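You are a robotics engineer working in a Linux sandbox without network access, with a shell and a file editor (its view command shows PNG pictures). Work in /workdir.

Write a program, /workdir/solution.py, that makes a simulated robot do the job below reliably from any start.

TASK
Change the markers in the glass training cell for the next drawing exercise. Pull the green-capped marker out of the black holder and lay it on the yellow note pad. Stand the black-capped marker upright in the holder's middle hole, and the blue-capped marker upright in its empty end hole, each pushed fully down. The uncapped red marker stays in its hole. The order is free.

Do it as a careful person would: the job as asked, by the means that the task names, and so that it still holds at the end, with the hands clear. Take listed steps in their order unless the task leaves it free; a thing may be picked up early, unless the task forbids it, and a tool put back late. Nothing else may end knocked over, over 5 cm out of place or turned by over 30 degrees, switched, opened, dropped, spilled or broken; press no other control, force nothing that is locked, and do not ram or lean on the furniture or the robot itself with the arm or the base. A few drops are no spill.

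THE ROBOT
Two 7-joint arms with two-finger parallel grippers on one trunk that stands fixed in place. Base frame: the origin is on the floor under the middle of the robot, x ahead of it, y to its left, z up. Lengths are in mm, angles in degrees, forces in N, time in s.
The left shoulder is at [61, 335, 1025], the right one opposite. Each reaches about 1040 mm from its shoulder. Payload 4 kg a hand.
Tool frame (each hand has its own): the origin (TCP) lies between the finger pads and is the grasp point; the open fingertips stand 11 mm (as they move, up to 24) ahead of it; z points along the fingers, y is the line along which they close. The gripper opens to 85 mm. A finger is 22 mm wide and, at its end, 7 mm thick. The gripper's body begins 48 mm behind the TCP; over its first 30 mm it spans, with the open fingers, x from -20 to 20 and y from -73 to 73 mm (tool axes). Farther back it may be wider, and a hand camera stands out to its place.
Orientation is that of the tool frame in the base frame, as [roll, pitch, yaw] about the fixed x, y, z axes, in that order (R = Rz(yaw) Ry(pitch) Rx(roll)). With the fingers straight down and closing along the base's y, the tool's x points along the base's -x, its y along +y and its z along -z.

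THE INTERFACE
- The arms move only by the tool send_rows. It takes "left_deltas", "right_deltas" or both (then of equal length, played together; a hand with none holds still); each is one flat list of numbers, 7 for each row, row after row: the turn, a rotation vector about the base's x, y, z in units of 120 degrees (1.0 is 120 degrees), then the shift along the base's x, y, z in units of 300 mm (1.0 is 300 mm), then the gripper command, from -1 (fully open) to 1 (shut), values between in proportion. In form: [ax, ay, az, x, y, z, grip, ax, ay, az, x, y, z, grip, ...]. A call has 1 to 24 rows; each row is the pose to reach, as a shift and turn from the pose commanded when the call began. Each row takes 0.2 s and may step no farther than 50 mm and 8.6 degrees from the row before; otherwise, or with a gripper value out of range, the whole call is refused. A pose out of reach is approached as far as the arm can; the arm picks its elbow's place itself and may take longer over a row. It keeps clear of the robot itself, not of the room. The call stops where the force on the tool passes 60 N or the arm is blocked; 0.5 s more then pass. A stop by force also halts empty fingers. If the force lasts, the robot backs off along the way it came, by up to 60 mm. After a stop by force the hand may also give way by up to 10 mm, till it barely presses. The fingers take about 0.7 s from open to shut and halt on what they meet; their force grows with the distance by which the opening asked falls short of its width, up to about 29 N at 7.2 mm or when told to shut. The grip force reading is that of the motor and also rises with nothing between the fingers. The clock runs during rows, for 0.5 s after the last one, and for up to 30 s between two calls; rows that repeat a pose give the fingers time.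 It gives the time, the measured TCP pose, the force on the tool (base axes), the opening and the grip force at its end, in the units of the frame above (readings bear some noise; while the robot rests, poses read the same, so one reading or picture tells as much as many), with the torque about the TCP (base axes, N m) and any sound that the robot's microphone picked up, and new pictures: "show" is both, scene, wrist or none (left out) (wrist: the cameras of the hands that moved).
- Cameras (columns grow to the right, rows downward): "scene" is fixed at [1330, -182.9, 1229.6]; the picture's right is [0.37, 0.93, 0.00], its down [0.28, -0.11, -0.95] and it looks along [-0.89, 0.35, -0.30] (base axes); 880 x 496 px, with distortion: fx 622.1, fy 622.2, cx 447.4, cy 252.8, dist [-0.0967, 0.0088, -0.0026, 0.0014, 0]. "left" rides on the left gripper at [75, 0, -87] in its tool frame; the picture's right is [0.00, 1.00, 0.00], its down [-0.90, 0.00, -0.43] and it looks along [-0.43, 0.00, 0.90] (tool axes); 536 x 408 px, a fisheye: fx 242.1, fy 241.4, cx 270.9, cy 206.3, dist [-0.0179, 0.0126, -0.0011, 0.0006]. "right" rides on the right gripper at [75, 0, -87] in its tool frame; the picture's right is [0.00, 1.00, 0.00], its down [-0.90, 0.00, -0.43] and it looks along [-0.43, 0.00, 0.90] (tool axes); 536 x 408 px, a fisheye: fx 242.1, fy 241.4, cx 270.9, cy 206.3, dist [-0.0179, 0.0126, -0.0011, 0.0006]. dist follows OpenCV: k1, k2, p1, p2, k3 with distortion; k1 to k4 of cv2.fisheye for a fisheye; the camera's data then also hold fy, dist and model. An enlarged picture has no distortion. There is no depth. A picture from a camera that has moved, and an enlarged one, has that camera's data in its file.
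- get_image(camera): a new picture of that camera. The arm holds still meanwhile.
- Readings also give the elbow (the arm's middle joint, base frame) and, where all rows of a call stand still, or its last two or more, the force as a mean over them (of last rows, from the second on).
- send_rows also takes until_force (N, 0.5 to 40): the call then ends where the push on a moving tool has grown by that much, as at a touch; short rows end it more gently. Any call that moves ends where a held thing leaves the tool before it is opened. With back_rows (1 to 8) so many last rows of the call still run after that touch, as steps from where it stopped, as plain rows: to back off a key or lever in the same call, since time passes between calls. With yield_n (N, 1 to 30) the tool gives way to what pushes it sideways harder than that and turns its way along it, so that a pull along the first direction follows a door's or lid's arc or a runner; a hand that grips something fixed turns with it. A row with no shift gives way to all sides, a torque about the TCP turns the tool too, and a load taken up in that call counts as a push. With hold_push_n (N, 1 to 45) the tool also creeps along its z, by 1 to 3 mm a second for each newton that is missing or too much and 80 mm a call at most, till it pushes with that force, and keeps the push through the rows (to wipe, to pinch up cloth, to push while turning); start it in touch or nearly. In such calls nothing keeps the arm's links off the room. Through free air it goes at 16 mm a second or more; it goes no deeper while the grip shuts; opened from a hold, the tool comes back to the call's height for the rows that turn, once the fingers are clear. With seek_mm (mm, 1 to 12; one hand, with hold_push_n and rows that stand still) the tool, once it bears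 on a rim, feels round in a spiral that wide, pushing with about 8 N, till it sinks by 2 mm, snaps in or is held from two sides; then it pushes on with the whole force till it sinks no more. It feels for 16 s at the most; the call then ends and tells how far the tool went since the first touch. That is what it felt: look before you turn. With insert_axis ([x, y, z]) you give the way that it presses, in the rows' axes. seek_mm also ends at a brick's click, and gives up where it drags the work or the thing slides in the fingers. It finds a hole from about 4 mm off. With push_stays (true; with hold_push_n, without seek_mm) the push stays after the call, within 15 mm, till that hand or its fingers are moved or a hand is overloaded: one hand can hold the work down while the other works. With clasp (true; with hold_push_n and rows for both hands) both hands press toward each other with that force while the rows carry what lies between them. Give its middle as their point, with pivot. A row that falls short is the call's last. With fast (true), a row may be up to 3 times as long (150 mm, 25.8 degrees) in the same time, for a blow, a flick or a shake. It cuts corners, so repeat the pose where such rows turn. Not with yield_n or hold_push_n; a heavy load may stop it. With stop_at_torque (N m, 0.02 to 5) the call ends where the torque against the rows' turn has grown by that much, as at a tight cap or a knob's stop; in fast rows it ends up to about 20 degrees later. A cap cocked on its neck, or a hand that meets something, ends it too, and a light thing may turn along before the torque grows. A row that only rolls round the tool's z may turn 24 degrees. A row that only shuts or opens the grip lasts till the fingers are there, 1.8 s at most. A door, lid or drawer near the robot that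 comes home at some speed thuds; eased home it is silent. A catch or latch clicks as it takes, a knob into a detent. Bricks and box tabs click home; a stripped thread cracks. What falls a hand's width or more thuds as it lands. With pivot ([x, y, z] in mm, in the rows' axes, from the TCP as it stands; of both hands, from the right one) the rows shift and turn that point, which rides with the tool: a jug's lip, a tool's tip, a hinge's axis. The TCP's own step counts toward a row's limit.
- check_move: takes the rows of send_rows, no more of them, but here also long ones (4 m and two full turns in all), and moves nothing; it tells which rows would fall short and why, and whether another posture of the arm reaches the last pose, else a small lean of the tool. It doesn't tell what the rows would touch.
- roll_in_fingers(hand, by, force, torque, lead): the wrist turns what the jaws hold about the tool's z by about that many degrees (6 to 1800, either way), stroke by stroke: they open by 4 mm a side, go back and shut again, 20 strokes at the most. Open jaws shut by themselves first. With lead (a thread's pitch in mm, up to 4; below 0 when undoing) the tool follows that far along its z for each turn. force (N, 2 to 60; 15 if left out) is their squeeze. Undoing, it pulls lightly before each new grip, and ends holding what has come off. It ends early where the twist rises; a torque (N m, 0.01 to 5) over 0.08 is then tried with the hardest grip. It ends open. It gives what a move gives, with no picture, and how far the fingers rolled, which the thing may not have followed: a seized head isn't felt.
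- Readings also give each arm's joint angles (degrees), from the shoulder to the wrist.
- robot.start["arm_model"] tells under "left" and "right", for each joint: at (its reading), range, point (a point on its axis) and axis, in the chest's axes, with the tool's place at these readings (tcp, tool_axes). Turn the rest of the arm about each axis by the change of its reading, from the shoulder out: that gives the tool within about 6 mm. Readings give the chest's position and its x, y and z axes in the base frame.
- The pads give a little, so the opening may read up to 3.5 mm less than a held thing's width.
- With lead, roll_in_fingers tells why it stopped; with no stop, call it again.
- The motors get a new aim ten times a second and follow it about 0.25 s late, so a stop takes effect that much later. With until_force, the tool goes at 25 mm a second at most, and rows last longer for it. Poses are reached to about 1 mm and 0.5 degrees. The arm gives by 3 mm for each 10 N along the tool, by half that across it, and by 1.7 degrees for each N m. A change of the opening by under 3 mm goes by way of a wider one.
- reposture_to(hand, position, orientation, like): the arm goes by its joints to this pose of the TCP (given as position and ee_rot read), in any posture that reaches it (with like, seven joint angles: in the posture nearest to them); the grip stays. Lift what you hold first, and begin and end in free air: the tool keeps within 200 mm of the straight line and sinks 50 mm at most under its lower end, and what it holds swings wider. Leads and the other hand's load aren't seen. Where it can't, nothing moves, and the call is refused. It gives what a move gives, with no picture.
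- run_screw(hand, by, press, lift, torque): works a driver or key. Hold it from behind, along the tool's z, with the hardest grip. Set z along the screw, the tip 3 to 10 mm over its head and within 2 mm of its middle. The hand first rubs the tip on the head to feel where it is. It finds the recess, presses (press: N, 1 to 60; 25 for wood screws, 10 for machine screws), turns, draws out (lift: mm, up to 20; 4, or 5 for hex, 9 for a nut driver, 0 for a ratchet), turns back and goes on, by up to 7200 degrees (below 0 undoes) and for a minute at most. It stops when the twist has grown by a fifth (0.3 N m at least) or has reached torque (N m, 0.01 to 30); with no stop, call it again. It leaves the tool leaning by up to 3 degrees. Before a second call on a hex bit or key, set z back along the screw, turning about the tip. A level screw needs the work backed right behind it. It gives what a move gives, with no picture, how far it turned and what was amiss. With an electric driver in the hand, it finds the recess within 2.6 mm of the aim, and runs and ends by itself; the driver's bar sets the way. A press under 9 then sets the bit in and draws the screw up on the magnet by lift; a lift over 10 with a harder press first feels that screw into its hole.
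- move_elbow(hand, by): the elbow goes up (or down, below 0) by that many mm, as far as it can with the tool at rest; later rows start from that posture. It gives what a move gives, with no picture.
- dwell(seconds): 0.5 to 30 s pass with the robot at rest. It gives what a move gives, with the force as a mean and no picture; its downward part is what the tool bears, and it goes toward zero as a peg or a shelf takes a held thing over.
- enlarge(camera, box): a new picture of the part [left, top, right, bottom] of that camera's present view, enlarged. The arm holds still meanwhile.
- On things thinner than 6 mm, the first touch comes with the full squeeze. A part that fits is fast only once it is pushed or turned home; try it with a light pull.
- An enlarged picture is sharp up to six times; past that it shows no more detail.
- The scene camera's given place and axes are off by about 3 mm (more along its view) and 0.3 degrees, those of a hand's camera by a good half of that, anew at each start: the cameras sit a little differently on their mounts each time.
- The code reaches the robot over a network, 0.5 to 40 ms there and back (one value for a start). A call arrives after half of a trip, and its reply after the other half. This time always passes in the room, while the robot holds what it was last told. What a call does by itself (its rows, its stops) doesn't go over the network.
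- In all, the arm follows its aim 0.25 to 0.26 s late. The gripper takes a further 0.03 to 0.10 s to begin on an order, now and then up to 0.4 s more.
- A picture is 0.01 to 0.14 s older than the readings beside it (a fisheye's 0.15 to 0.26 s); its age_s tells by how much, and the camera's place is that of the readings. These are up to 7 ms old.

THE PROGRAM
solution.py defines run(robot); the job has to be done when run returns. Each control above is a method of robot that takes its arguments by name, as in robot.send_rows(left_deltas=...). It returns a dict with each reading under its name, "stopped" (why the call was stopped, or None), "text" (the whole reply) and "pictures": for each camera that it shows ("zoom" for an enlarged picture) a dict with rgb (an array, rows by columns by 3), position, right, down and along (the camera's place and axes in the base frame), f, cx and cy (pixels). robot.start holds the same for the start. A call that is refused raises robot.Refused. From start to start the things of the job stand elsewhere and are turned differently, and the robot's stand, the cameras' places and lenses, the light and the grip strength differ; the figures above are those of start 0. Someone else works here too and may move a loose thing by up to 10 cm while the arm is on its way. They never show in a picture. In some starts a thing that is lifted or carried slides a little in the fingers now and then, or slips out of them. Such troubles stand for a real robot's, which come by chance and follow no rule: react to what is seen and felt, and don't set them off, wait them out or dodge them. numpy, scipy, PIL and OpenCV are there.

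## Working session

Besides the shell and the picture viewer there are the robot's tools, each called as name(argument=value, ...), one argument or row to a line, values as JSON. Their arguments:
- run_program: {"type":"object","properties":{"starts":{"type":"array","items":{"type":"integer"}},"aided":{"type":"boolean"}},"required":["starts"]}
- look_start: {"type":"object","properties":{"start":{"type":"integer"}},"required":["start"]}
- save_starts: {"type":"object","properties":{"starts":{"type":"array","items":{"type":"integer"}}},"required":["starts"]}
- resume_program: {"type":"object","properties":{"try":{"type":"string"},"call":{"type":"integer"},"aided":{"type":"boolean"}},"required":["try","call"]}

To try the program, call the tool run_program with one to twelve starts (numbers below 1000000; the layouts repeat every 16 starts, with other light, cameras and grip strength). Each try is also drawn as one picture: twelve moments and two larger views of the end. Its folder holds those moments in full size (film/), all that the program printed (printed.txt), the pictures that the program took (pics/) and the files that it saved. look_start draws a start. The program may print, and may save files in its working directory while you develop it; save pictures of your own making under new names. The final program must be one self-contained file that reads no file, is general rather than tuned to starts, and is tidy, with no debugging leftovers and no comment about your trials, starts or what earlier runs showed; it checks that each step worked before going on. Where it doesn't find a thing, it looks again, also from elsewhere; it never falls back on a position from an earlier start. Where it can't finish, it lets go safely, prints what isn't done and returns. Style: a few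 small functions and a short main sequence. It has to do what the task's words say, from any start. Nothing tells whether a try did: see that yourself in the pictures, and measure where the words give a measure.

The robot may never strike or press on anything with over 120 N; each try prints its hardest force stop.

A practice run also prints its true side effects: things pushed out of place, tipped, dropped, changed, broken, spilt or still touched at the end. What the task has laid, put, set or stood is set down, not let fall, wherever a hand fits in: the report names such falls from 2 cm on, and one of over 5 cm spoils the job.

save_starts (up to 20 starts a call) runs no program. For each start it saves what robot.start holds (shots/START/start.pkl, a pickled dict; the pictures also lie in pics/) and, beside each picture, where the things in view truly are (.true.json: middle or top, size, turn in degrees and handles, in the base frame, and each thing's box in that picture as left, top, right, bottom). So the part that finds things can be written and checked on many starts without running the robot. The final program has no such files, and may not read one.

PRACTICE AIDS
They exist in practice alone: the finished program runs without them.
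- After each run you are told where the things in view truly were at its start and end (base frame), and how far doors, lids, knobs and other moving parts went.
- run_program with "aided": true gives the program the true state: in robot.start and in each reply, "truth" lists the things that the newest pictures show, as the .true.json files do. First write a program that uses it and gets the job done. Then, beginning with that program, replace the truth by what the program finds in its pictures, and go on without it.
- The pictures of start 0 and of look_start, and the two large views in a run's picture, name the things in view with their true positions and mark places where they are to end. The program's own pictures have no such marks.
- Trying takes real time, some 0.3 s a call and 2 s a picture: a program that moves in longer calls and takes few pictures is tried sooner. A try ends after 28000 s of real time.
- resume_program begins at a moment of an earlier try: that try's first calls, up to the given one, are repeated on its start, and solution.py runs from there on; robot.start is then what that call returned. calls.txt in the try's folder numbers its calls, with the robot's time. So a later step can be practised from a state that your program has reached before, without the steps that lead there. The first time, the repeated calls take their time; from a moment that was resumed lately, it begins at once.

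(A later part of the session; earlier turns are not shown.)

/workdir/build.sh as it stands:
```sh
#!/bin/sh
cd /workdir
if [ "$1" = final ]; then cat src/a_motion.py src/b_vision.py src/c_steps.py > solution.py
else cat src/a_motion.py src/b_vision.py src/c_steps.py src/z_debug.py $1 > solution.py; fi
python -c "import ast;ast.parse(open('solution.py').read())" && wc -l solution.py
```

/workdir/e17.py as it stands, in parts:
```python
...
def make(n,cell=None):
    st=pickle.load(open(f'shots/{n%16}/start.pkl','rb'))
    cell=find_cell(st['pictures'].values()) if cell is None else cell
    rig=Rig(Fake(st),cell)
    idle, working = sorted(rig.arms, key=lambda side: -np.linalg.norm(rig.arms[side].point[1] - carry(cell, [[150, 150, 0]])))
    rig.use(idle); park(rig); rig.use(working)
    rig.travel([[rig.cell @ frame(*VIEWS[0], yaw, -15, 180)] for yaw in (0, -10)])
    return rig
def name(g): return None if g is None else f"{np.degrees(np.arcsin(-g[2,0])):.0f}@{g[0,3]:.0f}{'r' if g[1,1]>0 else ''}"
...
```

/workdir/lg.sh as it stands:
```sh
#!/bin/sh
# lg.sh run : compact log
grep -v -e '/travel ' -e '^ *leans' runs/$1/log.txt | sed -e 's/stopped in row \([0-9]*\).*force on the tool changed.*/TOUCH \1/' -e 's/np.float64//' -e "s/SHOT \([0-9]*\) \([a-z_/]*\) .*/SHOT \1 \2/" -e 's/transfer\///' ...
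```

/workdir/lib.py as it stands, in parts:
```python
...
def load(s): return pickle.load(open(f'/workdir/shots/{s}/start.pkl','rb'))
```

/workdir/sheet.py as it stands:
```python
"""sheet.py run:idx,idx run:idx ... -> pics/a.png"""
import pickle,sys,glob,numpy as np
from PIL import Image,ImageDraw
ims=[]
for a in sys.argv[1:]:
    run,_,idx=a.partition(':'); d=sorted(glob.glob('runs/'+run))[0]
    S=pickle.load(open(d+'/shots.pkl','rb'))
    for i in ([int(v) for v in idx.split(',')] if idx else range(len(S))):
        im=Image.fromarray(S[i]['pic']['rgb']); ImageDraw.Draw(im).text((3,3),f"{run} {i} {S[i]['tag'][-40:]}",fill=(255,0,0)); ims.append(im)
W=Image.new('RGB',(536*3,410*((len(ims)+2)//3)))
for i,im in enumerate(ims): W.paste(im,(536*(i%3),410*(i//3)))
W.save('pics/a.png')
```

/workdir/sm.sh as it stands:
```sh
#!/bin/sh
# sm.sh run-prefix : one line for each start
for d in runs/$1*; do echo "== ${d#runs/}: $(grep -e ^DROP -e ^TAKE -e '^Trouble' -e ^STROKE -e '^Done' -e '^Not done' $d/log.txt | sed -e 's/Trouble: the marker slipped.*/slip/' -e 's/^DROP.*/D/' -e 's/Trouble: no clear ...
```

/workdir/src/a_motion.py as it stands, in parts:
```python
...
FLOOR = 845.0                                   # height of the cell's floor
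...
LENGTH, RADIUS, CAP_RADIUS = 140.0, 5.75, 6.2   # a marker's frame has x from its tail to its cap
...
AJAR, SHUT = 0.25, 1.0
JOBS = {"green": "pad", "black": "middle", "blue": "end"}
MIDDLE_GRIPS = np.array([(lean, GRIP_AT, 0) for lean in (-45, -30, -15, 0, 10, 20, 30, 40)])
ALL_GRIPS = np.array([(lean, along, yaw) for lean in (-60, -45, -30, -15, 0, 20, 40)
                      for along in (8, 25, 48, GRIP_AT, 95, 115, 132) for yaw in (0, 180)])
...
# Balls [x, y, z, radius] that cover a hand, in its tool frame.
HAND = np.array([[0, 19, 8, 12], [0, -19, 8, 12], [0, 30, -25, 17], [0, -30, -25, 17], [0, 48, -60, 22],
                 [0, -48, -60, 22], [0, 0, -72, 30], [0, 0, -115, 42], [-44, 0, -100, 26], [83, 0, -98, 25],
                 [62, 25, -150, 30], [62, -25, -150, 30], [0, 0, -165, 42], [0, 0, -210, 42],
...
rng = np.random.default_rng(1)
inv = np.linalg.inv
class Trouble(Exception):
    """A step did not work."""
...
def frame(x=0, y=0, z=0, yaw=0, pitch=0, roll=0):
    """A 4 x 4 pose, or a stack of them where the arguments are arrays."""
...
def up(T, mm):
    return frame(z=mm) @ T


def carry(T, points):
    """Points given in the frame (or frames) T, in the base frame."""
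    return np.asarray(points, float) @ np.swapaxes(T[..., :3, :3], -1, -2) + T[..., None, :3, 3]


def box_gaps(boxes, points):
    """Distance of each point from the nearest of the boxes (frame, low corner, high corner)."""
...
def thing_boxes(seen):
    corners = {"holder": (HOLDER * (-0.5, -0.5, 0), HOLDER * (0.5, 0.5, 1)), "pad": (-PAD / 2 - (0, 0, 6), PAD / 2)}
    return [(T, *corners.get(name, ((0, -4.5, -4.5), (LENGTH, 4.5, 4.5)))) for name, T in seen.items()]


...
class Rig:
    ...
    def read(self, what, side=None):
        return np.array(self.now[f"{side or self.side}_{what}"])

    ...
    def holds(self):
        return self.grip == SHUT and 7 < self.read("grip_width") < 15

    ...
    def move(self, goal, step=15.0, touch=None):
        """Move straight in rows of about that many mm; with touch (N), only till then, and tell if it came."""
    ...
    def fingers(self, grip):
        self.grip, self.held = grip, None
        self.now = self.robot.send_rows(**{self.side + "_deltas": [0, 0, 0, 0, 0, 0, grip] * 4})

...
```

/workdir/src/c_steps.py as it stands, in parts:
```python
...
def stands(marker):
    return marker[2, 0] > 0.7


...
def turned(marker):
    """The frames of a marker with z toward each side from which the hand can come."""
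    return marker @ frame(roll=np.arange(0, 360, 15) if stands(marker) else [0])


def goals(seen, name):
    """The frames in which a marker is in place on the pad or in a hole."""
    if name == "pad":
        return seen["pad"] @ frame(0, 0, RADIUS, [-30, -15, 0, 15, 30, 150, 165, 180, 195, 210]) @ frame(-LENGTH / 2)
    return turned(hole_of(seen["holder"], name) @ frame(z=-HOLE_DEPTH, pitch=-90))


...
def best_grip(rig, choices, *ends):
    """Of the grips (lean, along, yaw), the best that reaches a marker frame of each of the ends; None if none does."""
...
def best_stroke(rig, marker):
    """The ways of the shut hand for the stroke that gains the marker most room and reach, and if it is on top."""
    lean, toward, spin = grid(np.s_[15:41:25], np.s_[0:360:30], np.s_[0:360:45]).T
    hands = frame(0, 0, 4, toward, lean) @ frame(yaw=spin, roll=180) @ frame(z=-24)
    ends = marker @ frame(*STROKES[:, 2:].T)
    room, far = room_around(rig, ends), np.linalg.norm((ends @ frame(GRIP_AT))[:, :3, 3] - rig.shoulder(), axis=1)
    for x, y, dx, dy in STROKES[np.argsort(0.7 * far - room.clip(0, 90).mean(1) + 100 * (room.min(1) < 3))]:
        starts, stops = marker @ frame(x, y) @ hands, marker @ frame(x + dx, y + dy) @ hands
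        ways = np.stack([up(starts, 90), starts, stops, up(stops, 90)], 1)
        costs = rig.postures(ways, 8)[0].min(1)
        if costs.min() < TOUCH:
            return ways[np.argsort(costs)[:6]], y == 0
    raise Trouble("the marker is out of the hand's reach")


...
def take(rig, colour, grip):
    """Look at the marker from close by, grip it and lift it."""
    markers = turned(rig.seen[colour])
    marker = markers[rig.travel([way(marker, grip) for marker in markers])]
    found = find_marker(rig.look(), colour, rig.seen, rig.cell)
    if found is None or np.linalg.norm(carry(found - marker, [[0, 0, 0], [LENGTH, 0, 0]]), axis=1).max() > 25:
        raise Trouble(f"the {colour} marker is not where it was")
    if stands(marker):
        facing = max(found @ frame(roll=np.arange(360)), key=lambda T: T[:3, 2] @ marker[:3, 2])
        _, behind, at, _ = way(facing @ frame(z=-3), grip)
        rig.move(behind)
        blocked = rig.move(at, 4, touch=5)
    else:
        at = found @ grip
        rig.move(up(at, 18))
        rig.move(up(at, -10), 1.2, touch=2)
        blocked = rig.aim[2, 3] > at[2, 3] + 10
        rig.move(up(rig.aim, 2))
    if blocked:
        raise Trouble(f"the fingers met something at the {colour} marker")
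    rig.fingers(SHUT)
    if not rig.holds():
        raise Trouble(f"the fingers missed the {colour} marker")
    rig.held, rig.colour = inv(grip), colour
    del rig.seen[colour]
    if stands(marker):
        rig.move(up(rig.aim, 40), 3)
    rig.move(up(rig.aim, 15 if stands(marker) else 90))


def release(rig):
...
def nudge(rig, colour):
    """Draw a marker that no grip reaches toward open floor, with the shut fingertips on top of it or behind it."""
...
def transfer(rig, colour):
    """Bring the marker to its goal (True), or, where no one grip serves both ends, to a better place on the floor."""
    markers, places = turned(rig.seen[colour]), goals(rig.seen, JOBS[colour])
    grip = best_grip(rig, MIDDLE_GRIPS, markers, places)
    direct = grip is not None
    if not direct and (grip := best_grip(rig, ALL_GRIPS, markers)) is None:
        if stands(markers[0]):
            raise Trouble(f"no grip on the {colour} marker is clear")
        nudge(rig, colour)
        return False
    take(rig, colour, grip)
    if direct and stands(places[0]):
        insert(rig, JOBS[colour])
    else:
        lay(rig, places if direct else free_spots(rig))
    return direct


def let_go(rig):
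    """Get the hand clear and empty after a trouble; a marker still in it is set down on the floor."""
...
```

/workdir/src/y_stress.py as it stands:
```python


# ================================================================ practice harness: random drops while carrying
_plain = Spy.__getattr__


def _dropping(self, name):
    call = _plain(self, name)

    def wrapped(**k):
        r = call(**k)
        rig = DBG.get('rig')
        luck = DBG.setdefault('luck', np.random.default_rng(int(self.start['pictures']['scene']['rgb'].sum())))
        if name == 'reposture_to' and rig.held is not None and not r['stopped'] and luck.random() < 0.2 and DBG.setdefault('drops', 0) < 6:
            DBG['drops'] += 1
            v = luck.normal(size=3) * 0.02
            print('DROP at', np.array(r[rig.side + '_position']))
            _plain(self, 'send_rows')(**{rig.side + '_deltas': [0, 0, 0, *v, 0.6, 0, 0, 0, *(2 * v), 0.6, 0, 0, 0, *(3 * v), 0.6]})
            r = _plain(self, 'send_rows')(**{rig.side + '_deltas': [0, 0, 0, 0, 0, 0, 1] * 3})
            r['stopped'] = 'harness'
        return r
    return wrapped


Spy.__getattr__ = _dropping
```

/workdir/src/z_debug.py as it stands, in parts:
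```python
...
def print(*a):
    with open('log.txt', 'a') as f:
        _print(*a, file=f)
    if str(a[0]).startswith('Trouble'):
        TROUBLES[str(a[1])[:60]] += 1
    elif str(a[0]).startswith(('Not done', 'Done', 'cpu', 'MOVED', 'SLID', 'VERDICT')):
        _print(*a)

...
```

run_program(
  starts=[112,113,114,116,118,119,121,123],
  aided=true,
)

```text
start 112: the program ran to its end; ended at 626 s after 341 calls; force stops 0; side effects: none; picture: runs/014_start112/film.png
truly, at the start (base frame, mm): green marker middle [739.0, 281.0, 943.0], turned 180.0 degrees; note pad middle [695.0, -80.0, 850.0], turned 108.0 degrees; black marker middle [672.0, 255.0, 851.0], turned 159.0 degrees; black marker holder second hole top [778.0, 281.0, 877.0], turned -179.0 degrees; blue marker middle [766.0, 122.0, 851.0], turned -90.0 degrees; black marker holder third hole top [739.0, 281.0, 877.0], turned -179.0 degrees; cell door middle [251.0, 401.0, 1227.0], turned to 105.0 degrees (shut 0.0, open 110.0); cell door handle middle [-15.0, 518.0, 1170.0], turned to 0.0 degrees (shut 0.0, open 90.0)
truly, at the end (base frame, mm): green marker middle [694.0, -79.0, 859.0], turned 77.0 degrees; note pad middle [695.0, -80.0, 850.0], turned 108.0 degrees; black marker middle [777.0, 282.0, 943.0], turned -8.0 degrees; black marker holder second hole top [778.0, 281.0, 877.0], turned -179.0 degrees; blue marker middle [740.0, 280.0, 943.0], turned 173.0 degrees; black marker holder third hole top [739.0, 281.0, 877.0], turned -179.0 degrees; cell door middle [251.0, 401.0, 1227.0], turned to 105.0 degrees (shut 0.0, open 110.0)
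truly, parts that move: cell door turns from 0 (shut) to 110 (open) degrees: 105 at the start, 105 to 105 on the way, 105 at the end; cell door handle turns from 0 (shut) to 90 (open) degrees: 0 at the start, 0 to 0 on the way, 0 at the end; toy car wheel turns from 0 (shut) to 360 (open) degrees: 0 at the start, 0 to 0 on the way, 0 at the end; toy car wheel turns from 0 (shut) to 360 (open) degrees: 0 at the start, 0 to 0 on the way, 0 at the end; toy car wheel turns from 0 (shut) to 360 (open) degrees: 0 at the start, 0 to 0 on the way, 0 at the end; controller main switch turns from 0 (shut) to 90 (open) degrees: 90 at the start, 90 to 90 on the way, 90 at the end; toy car wheel turns from 0 (shut) to 360 (open) degrees: 0 at the start, 0 to 0 on the way, 0 at the end
Done.
VERDICT tilt black 0.0 blue 0.0 green-pad [-1.  1.  9.]
cpu 115 {'the marker slipped out of the fingers': 7}

start 113: the program ran to its end; ended at 594 s after 309 calls; force stops 0; side effects: marker black was dropped, not set down; picture: runs/014_start113/film.png
truly, at the start (base frame, mm): green marker middle [689.0, 331.0, 943.0], turned -180.0 degrees; note pad middle [637.0, -30.0, 850.0], turned 137.0 degrees; black marker middle [622.0, 306.0, 851.0], turned 159.0 degrees; black marker holder second hole top [728.0, 332.0, 877.0], turned -179.0 degrees; blue marker middle [716.0, 172.0, 851.0], turned -90.0 degrees; black marker holder third hole top [689.0, 331.0, 877.0], turned -179.0 degrees; cell door middle [201.0, 451.0, 1227.0], turned to 105.0 degrees (shut 0.0, open 110.0); marker cap middle [689.0, 331.0, 999.0], turned -180.0 degrees; marker cap middle [605.0, 252.0, 852.0], turned 159.0 degrees
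truly, at the end (base frame, mm): green marker middle [636.0, -41.0, 859.0], turned 168.0 degrees; note pad middle [637.0, -30.0, 850.0], turned 137.0 degrees; black marker middle [728.0, 333.0, 943.0], turned -117.0 degrees; black marker holder second hole top [727.0, 332.0, 877.0], turned -179.0 degrees; blue marker middle [689.0, 332.0, 943.0], turned -98.0 degrees; black marker holder third hole top [689.0, 331.0, 877.0], turned -179.0 degrees; cell door middle [201.0, 451.0, 1227.0], turned to 105.0 degrees (shut 0.0, open 110.0)
truly, parts that move: cell door turns from 0 (shut) to 110 (open) degrees: 105 at the start, 105 to 105 on the way, 105 at the end; toy car wheel turns from 0 (shut) to 360 (open) degrees: 0 at the start, 0 to 0 on the way, 0 at the end; toy car wheel turns from 0 (shut) to 360 (open) degrees: 0 at the start, 0 to 0 on the way, 0 at the end; toy car wheel turns from 0 (shut) to 360 (open) degrees: 0 at the start, 0 to 0 on the way, 0 at the end; controller main switch turns from 0 (shut) to 90 (open) degrees: 90 at the start, 90 to 90 on the way, 90 at the end
MOVED blue marker [716. 172. 851.] [717. 132. 851.] #124-125
Done.
VERDICT tilt black 0.0 blue 0.0 green-pad [ -1. -11.   9.]
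cpu 109 {'the marker slipped out of the fingers': 6}

start 114: the program ran to its end; ended at 887 s after 487 calls; force stops 0; side effects: marker black was dropped, not set down; marker green was dropped, not set down; picture: runs/014_start114/film.png
truly, at the start (base frame, mm): green marker middle [689.0, 281.0, 943.0], turned -180.0 degrees; note pad middle [709.0, -132.0, 848.0], turned 129.0 degrees; black marker middle [622.0, 256.0, 851.0], turned 159.0 degrees; black marker holder second hole top [728.0, 282.0, 877.0], turned -179.0 degrees; blue marker middle [716.0, 122.0, 851.0], turned -90.0 degrees; black marker holder third hole top [689.0, 281.0, 877.0], turned -179.0 degrees; cell door middle [201.0, 401.0, 1227.0], turned to 105.0 degrees (shut 0.0, open 110.0); marker cap middle [605.0, 202.0, 852.0], turned 159.0 degrees; marker cap middle [689.0, 281.0, 999.0], turned -180.0 degrees
truly, at the end (base frame, mm): green marker middle [711.0, -128.0, 857.0], turned -81.0 degrees; note pad middle [708.0, -131.0, 848.0], turned 129.0 degrees; black marker middle [727.0, 281.0, 943.0], turned -114.0 degrees; black marker holder second hole top [727.0, 282.0, 877.0], turned -179.0 degrees; blue marker middle [689.0, 281.0, 943.0], turned -7.0 degrees; black marker holder third hole top [689.0, 281.0, 877.0], turned -179.0 degrees; cell door middle [201.0, 401.0, 1227.0], turned to 105.0 degrees (shut 0.0, open 110.0); cell door handle middle [-65.0, 518.0, 1170.0], turned to 0.0 degrees (shut 0.0, open 90.0)
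truly, parts that move: cell door turns from 0 (shut) to 110 (open) degrees: 105 at the start, 105 to 105 on the way, 105 at the end; toy car wheel turns from 0 (shut) to 360 (open) degrees: 0 at the start, 0 to 0 on the way, 0 at the end; toy car wheel turns from 0 (shut) to 360 (open) degrees: 0 at the start, 0 to 0 on the way, 0 at the end; toy car wheel turns from 0 (shut) to 360 (open) degrees: 0 at the start, 0 to 0 on the way, 0 at the end; controller main switch turns from 0 (shut) to 90 (open) degrees: 90 at the start, 90 to 90 on the way, 90 at the end; toy car wheel turns from 0 (shut) to 360 (open) degrees: 0 at the start, 0 to 0 on the way, 0 at the end; cell door handle turns from 0 (shut) to 90 (open) degrees: 0 at the start, 0 to 0 on the way, 0 at the end
MOVED blue marker [716. 122. 851.] [713. 161. 851.] #31-32
MOVED blue marker [710. 159. 851.] [710. 151. 851.] #196-197
Done.
VERDICT tilt black 0.0 blue 0.0 green-pad [3. 3. 9.]
cpu 110 {'the marker slipped out of the fingers': 6, 'the arm fell short: None': 1, 'the marker does not enter the middle hole': 1}

start 116: the program ran to its end; ended at 755 s after 423 calls; force stops 0; side effects: marker green was dropped, not set down; picture: runs/014_start116/film.png
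truly, at the start (base frame, mm): green marker middle [739.0, 331.0, 943.0], turned 180.0 degrees; note pad middle [624.0, -21.0, 850.0], turned 19.0 degrees; black marker middle [672.0, 305.0, 851.0], turned 159.0 degrees; black marker holder second hole top [778.0, 331.0, 877.0], turned -179.0 degrees; blue marker middle [766.0, 172.0, 851.0], turned -90.0 degrees; black marker holder third hole top [739.0, 331.0, 877.0], turned -179.0 degrees; cell door middle [251.0, 451.0, 1227.0], turned to 105.0 degrees (shut 0.0, open 110.0); marker cap middle [739.0, 331.0, 999.0], turned 180.0 degrees; marker cap middle [655.0, 252.0, 852.0], turned 159.0 degrees
truly, at the end (base frame, mm): green marker middle [623.0, -16.0, 859.0], turned 3.0 degrees; note pad middle [624.0, -21.0, 850.0], turned 19.0 degrees; black marker middle [776.0, 331.0, 943.0], turned 39.0 degrees; black marker holder second hole top [778.0, 331.0, 877.0], turned -179.0 degrees; blue marker middle [738.0, 332.0, 943.0], turned -54.0 degrees; black marker holder third hole top [739.0, 331.0, 877.0], turned -179.0 degrees; cell door middle [251.0, 451.0, 1227.0], turned to 105.0 degrees (shut 0.0, open 110.0); cell door handle middle [-15.0, 568.0, 1170.0], turned to 0.0 degrees (shut 0.0, open 90.0)
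truly, parts that move: cell door turns from 0 (shut) to 110 (open) degrees: 105 at the start, 105 to 105 on the way, 105 at the end; toy car wheel turns from 0 (shut) to 360 (open) degrees: 0 at the start, 0 to 0 on the way, 0 at the end; toy car wheel turns from 0 (shut) to 360 (open) degrees: 0 at the start, 0 to 0 on the way, 0 at the end; toy car wheel turns from 0 (shut) to 360 (open) degrees: 0 at the start, 0 to 0 on the way, 0 at the end; controller main switch turns from 0 (shut) to 90 (open) degrees: 90 at the start, 90 to 90 on the way, 90 at the end; toy car wheel turns from 0 (shut) to 360 (open) degrees: 0 at the start, 0 to 0 on the way, 0 at the end; cell door handle turns from 0 (shut) to 90 (open) degrees: 0 at the start, 0 to 0 on the way, 0 at the end
Done.
VERDICT tilt black 0.0 blue 0.0 green-pad [-1.  5.  9.]
cpu 135 {'the marker slipped out of the fingers': 8}

start 118: the program ran to its end; ended at 568 s after 318 calls; force stops 0; side effects: none; picture: runs/014_start118/film.png
truly, at the start (base frame, mm): green marker middle [739.0, 281.0, 943.0], turned 180.0 degrees; note pad middle [655.0, -132.0, 850.0], turned -121.0 degrees; black marker middle [672.0, 255.0, 851.0], turned 159.0 degrees; black marker holder second hole top [778.0, 281.0, 877.0], turned -179.0 degrees; blue marker middle [766.0, 122.0, 851.0], turned -90.0 degrees; black marker holder third hole top [739.0, 281.0, 877.0], turned -179.0 degrees; cell door middle [251.0, 401.0, 1227.0], turned to 105.0 degrees (shut 0.0, open 110.0); marker cap middle [739.0, 281.0, 999.0], turned 180.0 degrees; marker cap middle [655.0, 202.0, 852.0], turned 159.0 degrees
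truly, at the end (base frame, mm): green marker middle [648.0, -127.0, 859.0], turned -122.0 degrees; note pad middle [655.0, -132.0, 850.0], turned -121.0 degrees; black marker middle [779.0, 282.0, 943.0], turned 127.0 degrees; black marker holder second hole top [778.0, 282.0, 877.0], turned -179.0 degrees; blue marker middle [740.0, 281.0, 943.0], turned 171.0 degrees; black marker holder third hole top [739.0, 281.0, 877.0], turned -179.0 degrees; cell door middle [251.0, 401.0, 1227.0], turned to 105.0 degrees (shut 0.0, open 110.0)
truly, parts that move: cell door turns from 0 (shut) to 110 (open) degrees: 105 at the start, 105 to 105 on the way, 105 at the end; toy car wheel turns from 0 (shut) to 360 (open) degrees: 0 at the start, 0 to 0 on the way, 0 at the end; toy car wheel turns from 0 (shut) to 360 (open) degrees: 0 at the start, 0 to 0 on the way, 0 at the end; toy car wheel turns from 0 (shut) to 360 (open) degrees: 0 at the start, 0 to 0 on the way, 0 at the end; controller main switch turns from 0 (shut) to 90 (open) degrees: 90 at the start, 90 to 90 on the way, 90 at the end; toy car wheel turns from 0 (shut) to 360 (open) degrees: 0 at the start, 0 to 0 on the way, 0 at the end
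MOVED blue marker [766. 122. 851.] [769.  97. 851.] #26-27
Done.
VERDICT tilt black 0.0 blue 0.0 green-pad [-7.  5.  9.]
cpu 110 {'the marker slipped out of the fingers': 8, 'the arm fell short: None': 1}

start 119: the program ran to its end; ended at 412 s after 226 calls; force stops 0; side effects: marker green was dropped, not set down; picture: runs/014_start119/film.png
truly, at the start (base frame, mm): green marker middle [689.0, 281.0, 943.0], turned -180.0 degrees; note pad middle [598.0, -81.0, 850.0], turned 118.0 degrees; black marker middle [622.0, 256.0, 851.0], turned 159.0 degrees; black marker holder second hole top [728.0, 282.0, 877.0], turned -179.0 degrees; blue marker middle [716.0, 122.0, 851.0], turned -90.0 degrees; black marker holder third hole top [689.0, 281.0, 877.0], turned -179.0 degrees; cell door middle [201.0, 401.0, 1227.0], turned to 105.0 degrees (shut 0.0, open 110.0); marker cap middle [605.0, 202.0, 852.0], turned 159.0 degrees; marker cap middle [689.0, 281.0, 999.0], turned -180.0 degrees
truly, at the end (base frame, mm): green marker middle [597.0, -81.0, 859.0], turned 118.0 degrees; note pad middle [598.0, -81.0, 850.0], turned 118.0 degrees; black marker middle [729.0, 283.0, 943.0], turned -113.0 degrees; black marker holder second hole top [728.0, 282.0, 877.0], turned -179.0 degrees; blue marker middle [689.0, 282.0, 943.0], turned -98.0 degrees; black marker holder third hole top [689.0, 281.0, 877.0], turned -179.0 degrees; cell door middle [201.0, 401.0, 1227.0], turned to 105.0 degrees (shut 0.0, open 110.0); cell door handle middle [-65.0, 518.0, 1170.0], turned to 0.0 degrees (shut 0.0, open 90.0)
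truly, parts that move: cell door turns from 0 (shut) to 110 (open) degrees: 105 at the start, 105 to 105 on the way, 105 at the end; toy car wheel turns from 0 (shut) to 360 (open) degrees: 0 at the start, 0 to 0 on the way, 0 at the end; toy car wheel turns from 0 (shut) to 360 (open) degrees: 0 at the start, 0 to 0 on the way, 0 at the end; toy car wheel turns from 0 (shut) to 360 (open) degrees: 0 at the start, 0 to 0 on the way, 0 at the end; controller main switch turns from 0 (shut) to 90 (open) degrees: 90 at the start, 90 to 90 on the way, 90 at the end; cell door handle turns from 0 (shut) to 90 (open) degrees: 0 at the start, 0 to 0 on the way, 0 at the end
Done.
VERDICT tilt black 1.0 blue 0.0 green-pad [-1.  0.  9.]
cpu 64 {'the marker slipped out of the fingers': 4}

start 121: the program ran to its end; ended at 931 s after 511 calls; force stops 0; side effects: marker black was dropped, not set down; picture: runs/014_start121/film.png
truly, at the start (base frame, mm): green marker middle [739.0, 281.0, 943.0], turned 180.0 degrees; note pad middle [632.0, -90.0, 850.0], turned 103.0 degrees; black marker middle [672.0, 255.0, 851.0], turned 159.0 degrees; black marker holder second hole top [778.0, 281.0, 877.0], turned -179.0 degrees; blue marker middle [766.0, 122.0, 851.0], turned -90.0 degrees; black marker holder third hole top [739.0, 281.0, 877.0], turned -179.0 degrees; cell door middle [251.0, 401.0, 1227.0], turned to 105.0 degrees (shut 0.0, open 110.0); marker cap middle [739.0, 281.0, 999.0], turned 180.0 degrees; marker cap middle [655.0, 202.0, 852.0], turned 159.0 degrees
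truly, at the end (base frame, mm): green marker middle [631.0, -92.0, 859.0], turned 72.0 degrees; note pad middle [632.0, -90.0, 850.0], turned 103.0 degrees; black marker middle [756.0, 224.0, 851.0], turned 66.0 degrees; black marker holder second hole top [778.0, 282.0, 877.0], turned -179.0 degrees; blue marker middle [739.0, 282.0, 943.0], turned -137.0 degrees; black marker holder third hole top [739.0, 281.0, 877.0], turned -179.0 degrees; cell door middle [251.0, 401.0, 1227.0], turned to 105.0 degrees (shut 0.0, open 110.0)
truly, parts that move: cell door turns from 0 (shut) to 110 (open) degrees: 105 at the start, 105 to 105 on the way, 105 at the end; toy car wheel turns from 0 (shut) to 360 (open) degrees: 0 at the start, 0 to 0 on the way, 0 at the end; toy car wheel turns from 0 (shut) to 360 (open) degrees: 0 at the start, 0 to 0 on the way, 0 at the end; toy car wheel turns from 0 (shut) to 360 (open) degrees: 0 at the start, 0 to 0 on the way, 0 at the end; controller main switch turns from 0 (shut) to 90 (open) degrees: 90 at the start, 90 to 90 on the way, 90 at the end
Not done: the black marker.
VERDICT tilt black 89.0 blue 0.0 green-pad [-1. -2.  9.]
cpu 197 {'the marker slipped out of the fingers': 4, 'the fingers met something at the black marker': 11}

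start 123: the program ran to its end; ended at 725 s after 383 calls; force stops 0; side effects: marker black was dropped, not set down; marker green was dropped, not set down; picture: runs/014_start123/film.png
truly, at the start (base frame, mm): green marker middle [739.0, 281.0, 943.0], turned 180.0 degrees; note pad middle [764.0, 19.0, 848.0], turned 90.0 degrees; black marker middle [672.0, 255.0, 851.0], turned 159.0 degrees; black marker holder second hole top [778.0, 281.0, 877.0], turned -179.0 degrees; blue marker middle [766.0, 122.0, 851.0], turned -90.0 degrees; black marker holder third hole top [739.0, 281.0, 877.0], turned -179.0 degrees; cell door middle [251.0, 401.0, 1227.0], turned to 105.0 degrees (shut 0.0, open 110.0); marker cap middle [739.0, 281.0, 999.0], turned 180.0 degrees; marker cap middle [655.0, 202.0, 852.0], turned 159.0 degrees
truly, at the end (base frame, mm): green marker middle [757.0, 19.0, 857.0], turned -121.0 degrees; note pad middle [764.0, 19.0, 848.0], turned 90.0 degrees; black marker middle [777.0, 281.0, 943.0], turned 109.0 degrees; black marker holder second hole top [778.0, 281.0, 877.0], turned -179.0 degrees; blue marker middle [740.0, 282.0, 943.0], turned 161.0 degrees; black marker holder third hole top [739.0, 281.0, 877.0], turned -179.0 degrees; cell door middle [251.0, 401.0, 1227.0], turned to 105.0 degrees (shut 0.0, open 110.0)
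truly, parts that move: cell door turns from 0 (shut) to 110 (open) degrees: 105 at the start, 105 to 105 on the way, 105 at the end; toy car wheel turns from 0 (shut) to 360 (open) degrees: 0 at the start, 0 to 0 on the way, 0 at the end; toy car wheel turns from 0 (shut) to 360 (open) degrees: 0 at the start, 0 to 0 on the way, 0 at the end; toy car wheel turns from 0 (shut) to 360 (open) degrees: 0 at the start, 0 to 0 on the way, 0 at the end; controller main switch turns from 0 (shut) to 90 (open) degrees: 90 at the start, 90 to 90 on the way, 90 at the end
Done.
VERDICT tilt black 0.0 blue 0.0 green-pad [-7.  0.  9.]
cpu 130 {'the marker slipped out of the fingers': 6}
```

```bash
cd /workdir; ./sm.sh 014
```

```text
== 014_start112: green 20 @72;D;green -30 @72;D;green -30 @72;black 20 @72;D;black 20 @72;D;black -15 @132;black 20 @72;slip;black 10 @72;blue -15 @72;D;blue 0 @72;D;blue 0 @72;Done.;
== 014_start113: green 20 @72;black 20 @72;D;black 20 @72;D;black -15 @132;D;black 10 @72;D;black -15 @8;D;black 10 @72;D;black -15 @48;black 20 @72;blue -15 @72;blue 20 @72;Done.;
== 014_start114: green 40 @72;D;green -30 @72;D;!the arm fell short: None;green -30 @72;black 20 @72;D;black -15 @95;black 20 @72;D;black 20 @72;D;black 0 @48;D;black 10 @72;!the marker does not enter the middle hole;black 20 @72;blue 0 @72;Done.;
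== 014_start116: green 20 @72;D;green -15 @72;D;green -45 @72;slip;green 0 @72;D;green -15 @72;slip;green -15 @72;black 20 @72;D;black -30 @72;black 10 @72;D;black 0 @72;blue -15 @72;blue 10 @72;D;blue 0 @72;Done.;
== 014_start118: green 20 @72;D;green -30 @72;slip;green -15 @72;black 20 @72;D;black 0 @72;D;black 0 @72;D;!the arm fell short: None;black 0 @25;slip;black 0 @25;D;black 0 @72;blue -15 @72;D;blue 0 @72;Done.;
== 014_start119: green 20 @72;D;green -15 @72;D;green -15 @72;black 20 @72;blue -15 @72;D;blue 10 @72;D;blue 10 @72;Done.;
== 014_start121: green 20 @72;D;green -15 @72;black 20 @72;D;black 20 @132r;!the fingers met something at the black marker;black 20 @132r;!the fingers met something at the black marker;black 20 @132r;!the fingers met something at the black marker;black 20 @132r;!the fingers met something at the black marker;black 20 @132r;!the fingers met something at the black marker;black 20 @132r;!the fingers met something at the black marker;black 20 @132r;!the fingers met something at the black marker;black 20 @132r;!the fingers met something at the black marker;black 20 @132r;!the fingers met something at the black marke
== 014_start123: green 20 @72;D;green -30 @132;D;green -30 @72;D;green -30 @72;black 20 @72;D;black -30 @72;black -30 @72;black 10 @72;D;black -15 @72;black 10 @72;blue -15 @72;blue 10 @72;D;blue -15 @72;blue 10 @72;Done.;
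```

```bash
cd /workdir; sh lg.sh 014_start121 | grep -v -e "survey" -e "pad score" -e "lying [bg][lr]" | cut -c1-175 | grep -A9 -m2 "@132r" | tail -12; grep -B12 -A3 -m1 "fell short" runs/014_start114/log.txt | cut -c1-200 | tail -8;  grep -B12 -A3 -m1 "fell short" runs/014_start118/log.txt | cut -c1-200 | tail -8; sh lg.sh 014_start114 | grep -A22 "TAKE black 10 @72" | cut -c1-180; grep "SHOT.*take" runs/014_start121/log.txt | cut -c1-50 | head -6
```

```text
#140 t248 let_go/fingers p[816.1 200.4 942.2] F[-0.6  0.2  0.8] w31.9    
     holder score 1.02 (array([789. , 277.5, 845. ]), (-0.3))
TAKE black 20 @132r
#162 SHOT 21 take/take/look
#163 t292 take/take/move p[816.9 200.1 892. ] F[ 0.2  0.5 -0.2] w31.9    
#164 t293 take/take/move p[816.5 200.7 887.3] F[-0.3  0.   0.4] w31.9   TOUCH 5
#165 t294 take/take/move p[816.5 200.9 889.2] F[ 0.1 -0.1  0.3] w31.9    
Trouble: the fingers met something at the black marker
#166 t295 let_go/fingers p[816.5 200.8 889. ] F[ 0.3 -0.2 -0.2] w31.9    
#167 t298 let_go/move p[816.  199.8 943.6] F[ 0.7  0.2 -0.1] w31.9    
#168 t300 let_go/fingers p[816.  199.8 943.7] F[-0.4  0.2 -0.6] w31.9    
     holder score 1.01 (array([789.4, 277.2, 845. ]), (-1.3))
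#59 t113 transfer/lay/travel p[733.9 -23.3 969.6] F[-0.2  0.9 -0.3] w0.2  inhand [  18.5    1.9 -114.8   11.3   -4.4  -71. ]  
Trouble: the marker slipped out of the fingers
#60 t115 let_go/fingers p[733.9 -23.3 969.6] F[ 0.2 -1.1 -0.3] w32.0    
#61 t116 let_go/move p[732.7 -23.  980. ] F[-0.8  0.5  0. ] w32.0    
Trouble: the arm fell short: None
#62 t118 let_go/fingers p[732.6 -23.3 979.5] F[-0.1  0.4  0.3] w32.0    
#63 t120 survey/travel p[ 680.1   17.1 1018.7] F[-0.2 -0.9 -0.2] w32.0 q[ 33  55  37  27 -35  94  13]   
#64 t122 survey/travel p[ 628.2   57.1 1057. ] F[ 0.3 -0.8 -0.4] w32.0 q[ 42  42  41  49 -26  86   1]   
#165 t288 transfer/insert/travel p[761.1 181.5 970.1] F[-0.5  0.2 -0.4] w0.2  inhand [ -57.8   25.2  -70.4  -69.3   -5.8 -116.6]  
Trouble: the marker slipped out of the fingers
#166 t290 let_go/fingers p[761.1 181.5 970.1] F[-0.2 -0.6 -0.2] w31.9    
#167 t292 let_go/move p[ 760.6  183.6 1002.5] F[ 0.6 -0.4 -0.2] w31.9    
Trouble: the arm fell short: None
#168 t293 let_go/fingers p[ 760.6  183.7 1002.4] F[ 0.   0.  -0.8] w31.9    
#169 t295 survey/travel p[ 715.3  151.9 1033.6] F[ 0.6 -0.2 -0.1] w31.9 q[ 31  58  35  20  -6  99 -34]   
#170 t297 survey/travel p[ 671.   120.  1064.1] F[-1.2  1.1  0.7] w31.9 q[ 37  47  35  37 -10  91 -29]   
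TAKE black 10 @72
#238 SHOT 26 take/take/look
     lying black score 0.80 [652.9 183.9 850.8 673.3  45.4 850.8] ERR [ -5.3   0.4 -13.1   2.8   0.8  -0.7] 
#239 t464 take/take/move p[662.3 112.3 890.2] F[ 0.1 -0.3  0.4] w31.9    
#240 t468 take/take/move p[663.8 112.4 869.8] F[-0.6  0.1  0.2] w31.9   TOUCH 19
#241 t469 take/take/move p[663.2 112.4 872.7] F[ 0.   0.5 -0.4] w31.9    
#242 t470 take/take/fingers p[663.3 112.5 872.6] F[ 0.2 -0.2  0.3] w10.0    
#243 t472 take/take/move p[663.6 112.7 962.8] F[ 0.1 -0.4  0.7] w10.0  inhand [ 0.9  0.4 12.4  0.4 -0.1 -0.1]  
#252 SHOT 27 insert/look
     hole score 0.88 (array([726.8, 281.8, 907. ]), (-0.5))
     held black score 0.69 [ 674.4  174.3  924.6  700.8  199.2 1059.8] ERR [ 6.8  7.5 -7.4 -1.6  0.1 -3.8] vs grip [-4.3  0.9  0.  -4.3  0.9  0. ]
#253 t491 insert/move p[712.3 266.2 996.7] F[0.1 0.5 0.6] w10.0  inhand [ 0.6 -1.4 12.6  0.   0.4  0.3] tail-hole [ -8.1 -10.5  18.3]  
#254 t496 insert/move p[712.6 267.7 978.9] F[-0.7 -0.1  0.9] w10.0  inhand [ 0.3  0.1 11.6 -0.1  0.   1.1] tail-hole [-8.1 -7.3  0.2] TOUCH 18
#255 t497 insert/move p[712.  266.8 984.8] F[ 0.3 -0.6 -0.1] w10.0  inhand [ 0.5  1.1 12.8 -0.1 -0.7  0.5] tail-hole [-10.3  -8.3   6.3]  
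#256 t497 insert/move p[711.9 263.3 985. ] F[ 0.4  0.4 -0.3] w10.0  inhand [ 0.3 -0.2 13.9 -0.4 -0.2 -0.1] tail-hole [-10.3 -13.5   6.3]  
#257 t500 insert/move p[712.  263.4 979.1] F[-0.5  0.3  1.8] w10.0  inhand [ 0.2  1.3 12.5 -0.4 -0.4  0.2] tail-hole [-10.3 -11.3   0.3] TOUCH 9
#258 t501 insert/move p[713.1 263.4 985.8] F[0.1 0.  1. ] w10.0  inhand [ 0.5  1.4 12.6 -0.1 -0.4  0.3] tail-hole [ -9.3 -11.3   7.3]  
#259 t502 insert/move p[714.1 267.7 985.3] F[-0.5 -0.1 -0.3] w10.0  inhand [ 0.9 -0.2 11.3  0.5 -0.1  0.7] tail-hole [-6.1 -7.3  7.2]  
#260 t504 insert/move p[713.6 268.3 978.9] F[ 0.5 -0.6  0.1] w10.0  inhand [ 0.4 -1.1 12.9 -0.2  0.7  0.6] tail-hole [-7.1 -8.5  0.3] TOUCH 10
#261 t505 insert/move p[713.4 267.9 984.6] F[ 0.  -1.1  0.3] w10.0  inhand [ 0.6 -0.2 11.6  0.2 -0.1  1.1] tail-hole [-7.1 -7.3  6.2]  
#262 t506 insert/move p[709.7 265.2 984.9] F[-0.9 -0.5 -0.4] w10.0  inhand [ 0.4 -1.1 12.9 -0.2  0.7  0.6] tail-hole [-11.1 -11.5   6.3]  
#263 t508 insert/move p[709.6 265.6 979. ] F[0.8 0.6 0.3] w10.0  inhand [ 0.2  0.1 11.6 -0.2  0.1  1. ] tail-hole [-11.1  -9.3   0.2] TOUCH 9
#264 t510 insert/move p[709.4 265.7 984.3] F[-0.2  0.   0. ] w10.0  inhand [ 0.9 -0.1 11.4  0.5 -0.1  1. ] tail-hole [-11.1  -9.3   6.2]  
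#22 SHOT 2 transfer/take/take/look [('green mar', 
#68 SHOT 9 transfer/take/take/look [('green mar', 
#100 SHOT 13 transfer/take/take/look [('green mar'
#134 SHOT 17 transfer/take/take/look [('green mar'
#162 SHOT 21 transfer/take/take/look [('green mar'
#189 SHOT 25 transfer/take/take/look [('green mar'
```

```bash
cd /workdir; grep -A14 "TAKE black 20 @132r" runs/014_start121/log.txt | grep -e "take/move" -e "lying" -e "travel" | cut -c1-260 | sed -n '5,22p'; python sheet.py 014_start121:15,17,21
```

```text
#132 t235 transfer/take/take/travel p[818.4 196.6 962.7] F[0.  0.6 0.7] w31.9 q[  22   62   60   34  -61   80 -149]   
     lying black score 0.75 [696.5 255.6 850.8 823.8 197.2 850.8] ERR [ 1.3  5.8  0.9 -0.4  2.  -1.6] 
#135 t241 transfer/take/take/move p[816.8 200.7 890.1] F[-0.6  0.1 -0.7] w31.9    
#136 t243 transfer/take/take/move p[816.7 199.6 885. ] F[-0.2 -1.   0.1] w31.9   stopped in row 7 (left hand): the force on the tool changed by as much as was asked; the commanded pose now lies on the row's line, as far along as th 
#137 t243 transfer/take/take/move p[817.1 200.7 887.2] F[ 0.3 -0.5 -0.6] w31.9    
#156 t278 transfer/take/take/travel p[ 618.9   12.  1093.6] F[ 0.4 -0.4  0.4] w31.9 q[ 49  43  52  44 -33  90 -39]   
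#157 t280 transfer/take/take/travel p[ 667.9   58.3 1060.2] F[-0.1 -1.2 -0.2] w31.9 q[ 42  47  54  42 -39  89 -66]   
#158 t282 transfer/take/take/travel p[ 718.3  105.4 1027.4] F[ 0.3  0.7 -0.6] w31.9 q[ 35  52  55  41 -45  86 -94]   
#159 t284 transfer/take/take/travel p[767.9 151.3 996.4] F[-0.5 -0.8  0. ] w31.9 q[  28   56   56   38  -51   83 -122]   
#160 t287 transfer/take/take/travel p[818.4 197.9 962.9] F[ 0.1 -0.2 -0.1] w31.9 q[  21   62   60   34  -60   80 -149]   
     lying black score 0.76 [696.8 256.  850.8 823.7 196.9 850.8] ERR [ 1.6  6.3  0.9 -0.4  1.7 -1.6] 
#163 t292 transfer/take/take/move p[816.9 200.1 892. ] F[ 0.2  0.5 -0.2] w31.9    
#164 t293 transfer/take/take/move p[816.5 200.7 887.3] F[-0.3  0.   0.4] w31.9   stopped in row 5 (left hand): the force on the tool changed by as much as was asked; the commanded pose now lies on the row's line, as far along as th 
#165 t294 transfer/take/take/move p[816.5 200.9 889.2] F[ 0.1 -0.1  0.3] w31.9    
#183 t329 transfer/take/take/travel p[ 618.6   11.2 1093.3] F[-0.5  0.3 -1.1] w31.9 q[ 51  44  57  44 -37  91 -37]   
#184 t331 transfer/take/take/travel p[ 668.2   58.3 1059.9] F[ 0.6 -0.7 -0.2] w31.9 q[ 43  48  57  43 -41  89 -65]   
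#185 t333 transfer/take/take/travel p[ 718.5  104.7 1027.8] F[-0.1  0.3 -0.3] w31.9 q[ 36  52  58  41 -47  87 -94]   
#186 t335 transfer/take/take/travel p[767.6 151.2 995.3] F[-0.1 -0.1 -0.1] w31.9 q[  28   57   58   38  -53   84 -121]   
```

View /workdir/pics/a.png

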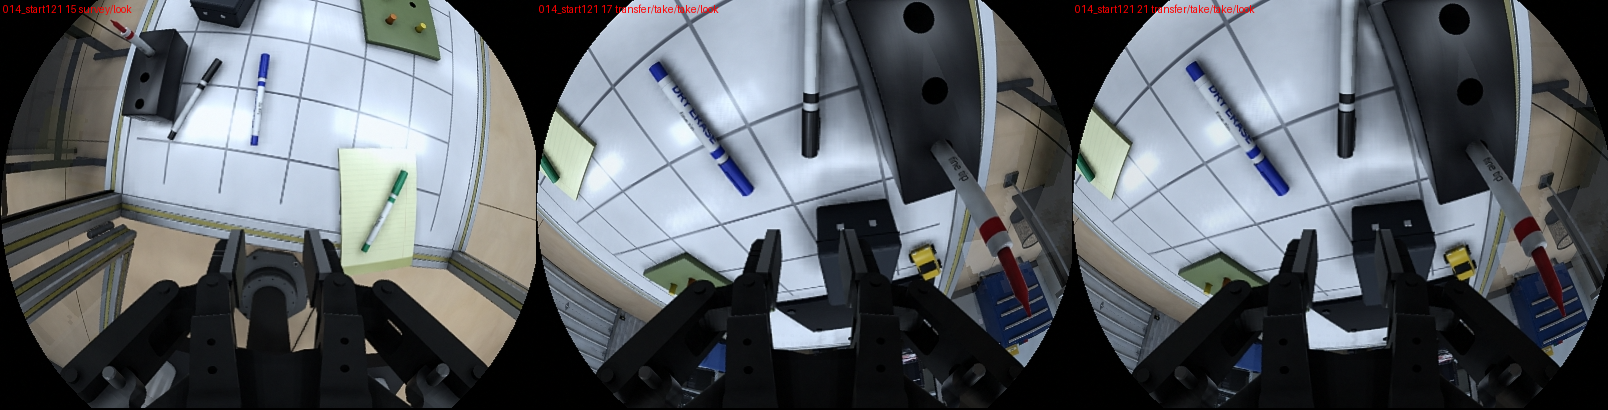

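```bash
cd /workdir; python - <<'E'
s=open('src/c_steps.py').read()
s=s.replace('''    """Look at the marker from close by, grip it and lift it."""''','''    """Look at the marker from close by, grip it and lift it; tells whether the fingers got hold of it."""''')
s=s.replace('''    if blocked:
        raise Trouble(f"the fingers met something at the {colour} marker")
    rig.fingers(SHUT)
    if not rig.holds():
        raise Trouble(f"the fingers missed the {colour} marker")
''','''    if not blocked:
        rig.fingers(SHUT)
    if not rig.holds():
        let_go(rig)
        return False
''')
s=s.replace('''    rig.move(up(rig.aim, 15 if stands(marker) else 90))
''','''    rig.move(up(rig.aim, 15 if stands(marker) else 90))
    return True
''')
s=s.replace('''    if not direct and (grip := best_grip(rig, ALL_GRIPS, markers)) is None:
        if stands(markers[0]):
            raise Trouble(f"no grip on the {colour} marker is clear")
        nudge(rig, colour)
        return False
    take(rig, colour, grip)
''','''    if not direct:
        grip = best_grip(rig, ALL_GRIPS, markers)
    if grip is None or not take(rig, colour, grip):
        nudge(rig, colour)
        return False
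''')
s=s.replace('''    rig.fingers(SHUT)
    ways, on_top''','''    if stands(rig.seen[colour]):
        raise Trouble(f"the fingers did not get at the {colour} marker")
    rig.fingers(SHUT)
    ways, on_top''')
s=s.replace("STROKES[np.argsort(0.7 * far - room.clip(0, 90).mean(1) + 100 * (room.min(1) < 3))]","STROKES[np.argsort(rng.normal(0.7 * far - room.clip(0, 90).mean(1) + 100 * (room.min(1) < 3), 5))]")
open('src/c_steps.py','w').write(s)
s=open('src/a_motion.py').read()
s=s.replace("[0, 30, -25, 17], [0, -30, -25, 17], [0, 48, -60, 22],","[0, 34, -28, 20], [0, -34, -28, 20], [0, 48, -58, 24],").replace("[0, -48, -60, 22]","[0, -48, -58, 24]")
open('src/a_motion.py','w').write(s)
s=open('src/y_stress.py').read()
s=s.replace("if name == 'reposture_to' and rig.held is not None and not r['stopped'] and luck.random() < 0.2 and","""chance = 0
        if rig is not None and rig.held is not None and name in ('reposture_to', 'send_rows') and not r['stopped'] and 'until_force' not in k:
            T = frame(*r[rig.side + '_position'], *r[rig.side + '_ee_rot'][::-1]) @ rig.held
            near = box_gaps(thing_boxes({'holder': rig.seen['holder']}), carry(T, [[70, 0, 0]]) * (1, 1, 0) + (0, 0, 870))[0]
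            chance = (0.05 if near < 5 else 0.35 if near < 70 else 0.06) * (T[2, 3] > 900)
        if luck.random() < chance and""")
open('src/y_stress.py','w').write(s)
E
grep -n -A6 "chance = 0" src/y_stress.py | cut -c1-100; sed -i 's/^DROP//' /dev/null; cat > tp2.py <<'E'
"""Nominal plans on the 16 layouts."""
from e17 import *
import json
for n in range(16):
    tr={}
    for f in glob.glob(f'shots/{n}/**/*.true.json',recursive=True):
        j=json.load(open(f)); j=j if isinstance(j,list) else j.get('things',j)
        for t in j: tr[t['name']]=t
    rig=make(n); C=rig.cell@inv(frame(567.5,26.5,FLOOR,-1.5))
    rig.seen={'holder':C@frame(789,282,845,.6)}
    rig.seen.update(red=goals(rig.seen,'red')[0],green=goals(rig.seen,'end')[0],black=C@frame(672,255,FLOOR+RADIUS,-107.8)@frame(-66),blue=C@frame(766,122,FLOOR+RADIUS,2)@frame(-66))
    p=tr.get('note pad'); rig.seen['pad']=frame(*p['centre'][:2],FLOOR+7,p['yaw']+90) if p else C@frame(695,-78,FLOOR+7,20)
    out=[]
    for c in JOBS:
        m,pl=turned(rig.seen[c]),goals(rig.seen,JOBS[c]); g=best_grip(rig,MIDDLE_GRIPS,m,pl)
        out.append((c,name(g),name(best_grip(rig,ALL_GRIPS,m)) if g is None else ''))
        rig.seen[c]=pl[0]
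    print(n,out,flush=True)
E
python tp2.py; ./build.sh src/y_stress.py
```

```text
14:        chance = 0
15-        if rig is not None and rig.held is not None and name in ('reposture_to', 'send_rows') and
16-            T = frame(*r[rig.side + '_position'], *r[rig.side + '_ee_rot'][::-1]) @ rig.held
17-            near = box_gaps(thing_boxes({'holder': rig.seen['holder']}), carry(T, [[70, 0, 0]]) *
18-            chance = (0.05 if near < 5 else 0.35 if near < 70 else 0.06) * (T[2, 3] > 900)
19-        if luck.random() < chance and DBG.setdefault('drops', 0) < 6:
20-            DBG['drops'] += 1
0 [('green', '20@72', ''), ('black', '20@72', ''), ('blue', None, '-15@72')]
1 [('green', '20@72', ''), ('black', '20@72', ''), ('blue', '-0@72', '')]
2 [('green', '40@72', ''), ('black', '20@72', ''), ('blue', None, '-15@72')]
3 [('green', '20@72', ''), ('black', '20@72', ''), ('blue', None, '-15@72')]
4 [('green', '20@72', ''), ('black', '20@72', ''), ('blue', None, '-15@72')]
5 [('green', '20@72', ''), ('black', '20@72', ''), ('blue', None, '-15@72')]
6 [('green', '20@72', ''), ('black', '30@72', ''), ('blue', None, '-15@72')]
7 [('green', '20@72', ''), ('black', '30@72', ''), ('blue', None, '-15@72')]
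8 [('green', '40@72', ''), ('black', '20@72', ''), ('blue', None, '-15@72')]
9 [('green', '20@72', ''), ('black', '20@72', ''), ('blue', None, '-15@72')]
10 [('green', '20@72', ''), ('black', '20@72', ''), ('blue', '10@72', '')]
11 [('green', '20@72', ''), ('black', '20@72', ''), ('blue', None, '-15@72')]
12 [('green', '20@72', ''), ('black', '20@72', ''), ('blue', '-0@72', '')]
13 [('green', '20@72', ''), ('black', '30@72', ''), ('blue', None, '-15@72')]
14 [('green', '20@72', ''), ('black', '20@72', ''), ('blue', '-0@72', '')]
15 [('green', '20@72', ''), ('black', '30@72', ''), ('blue', None, '-15@72')]
898 solution.pysed: couldn't edit /dev/null: not a regular file
```

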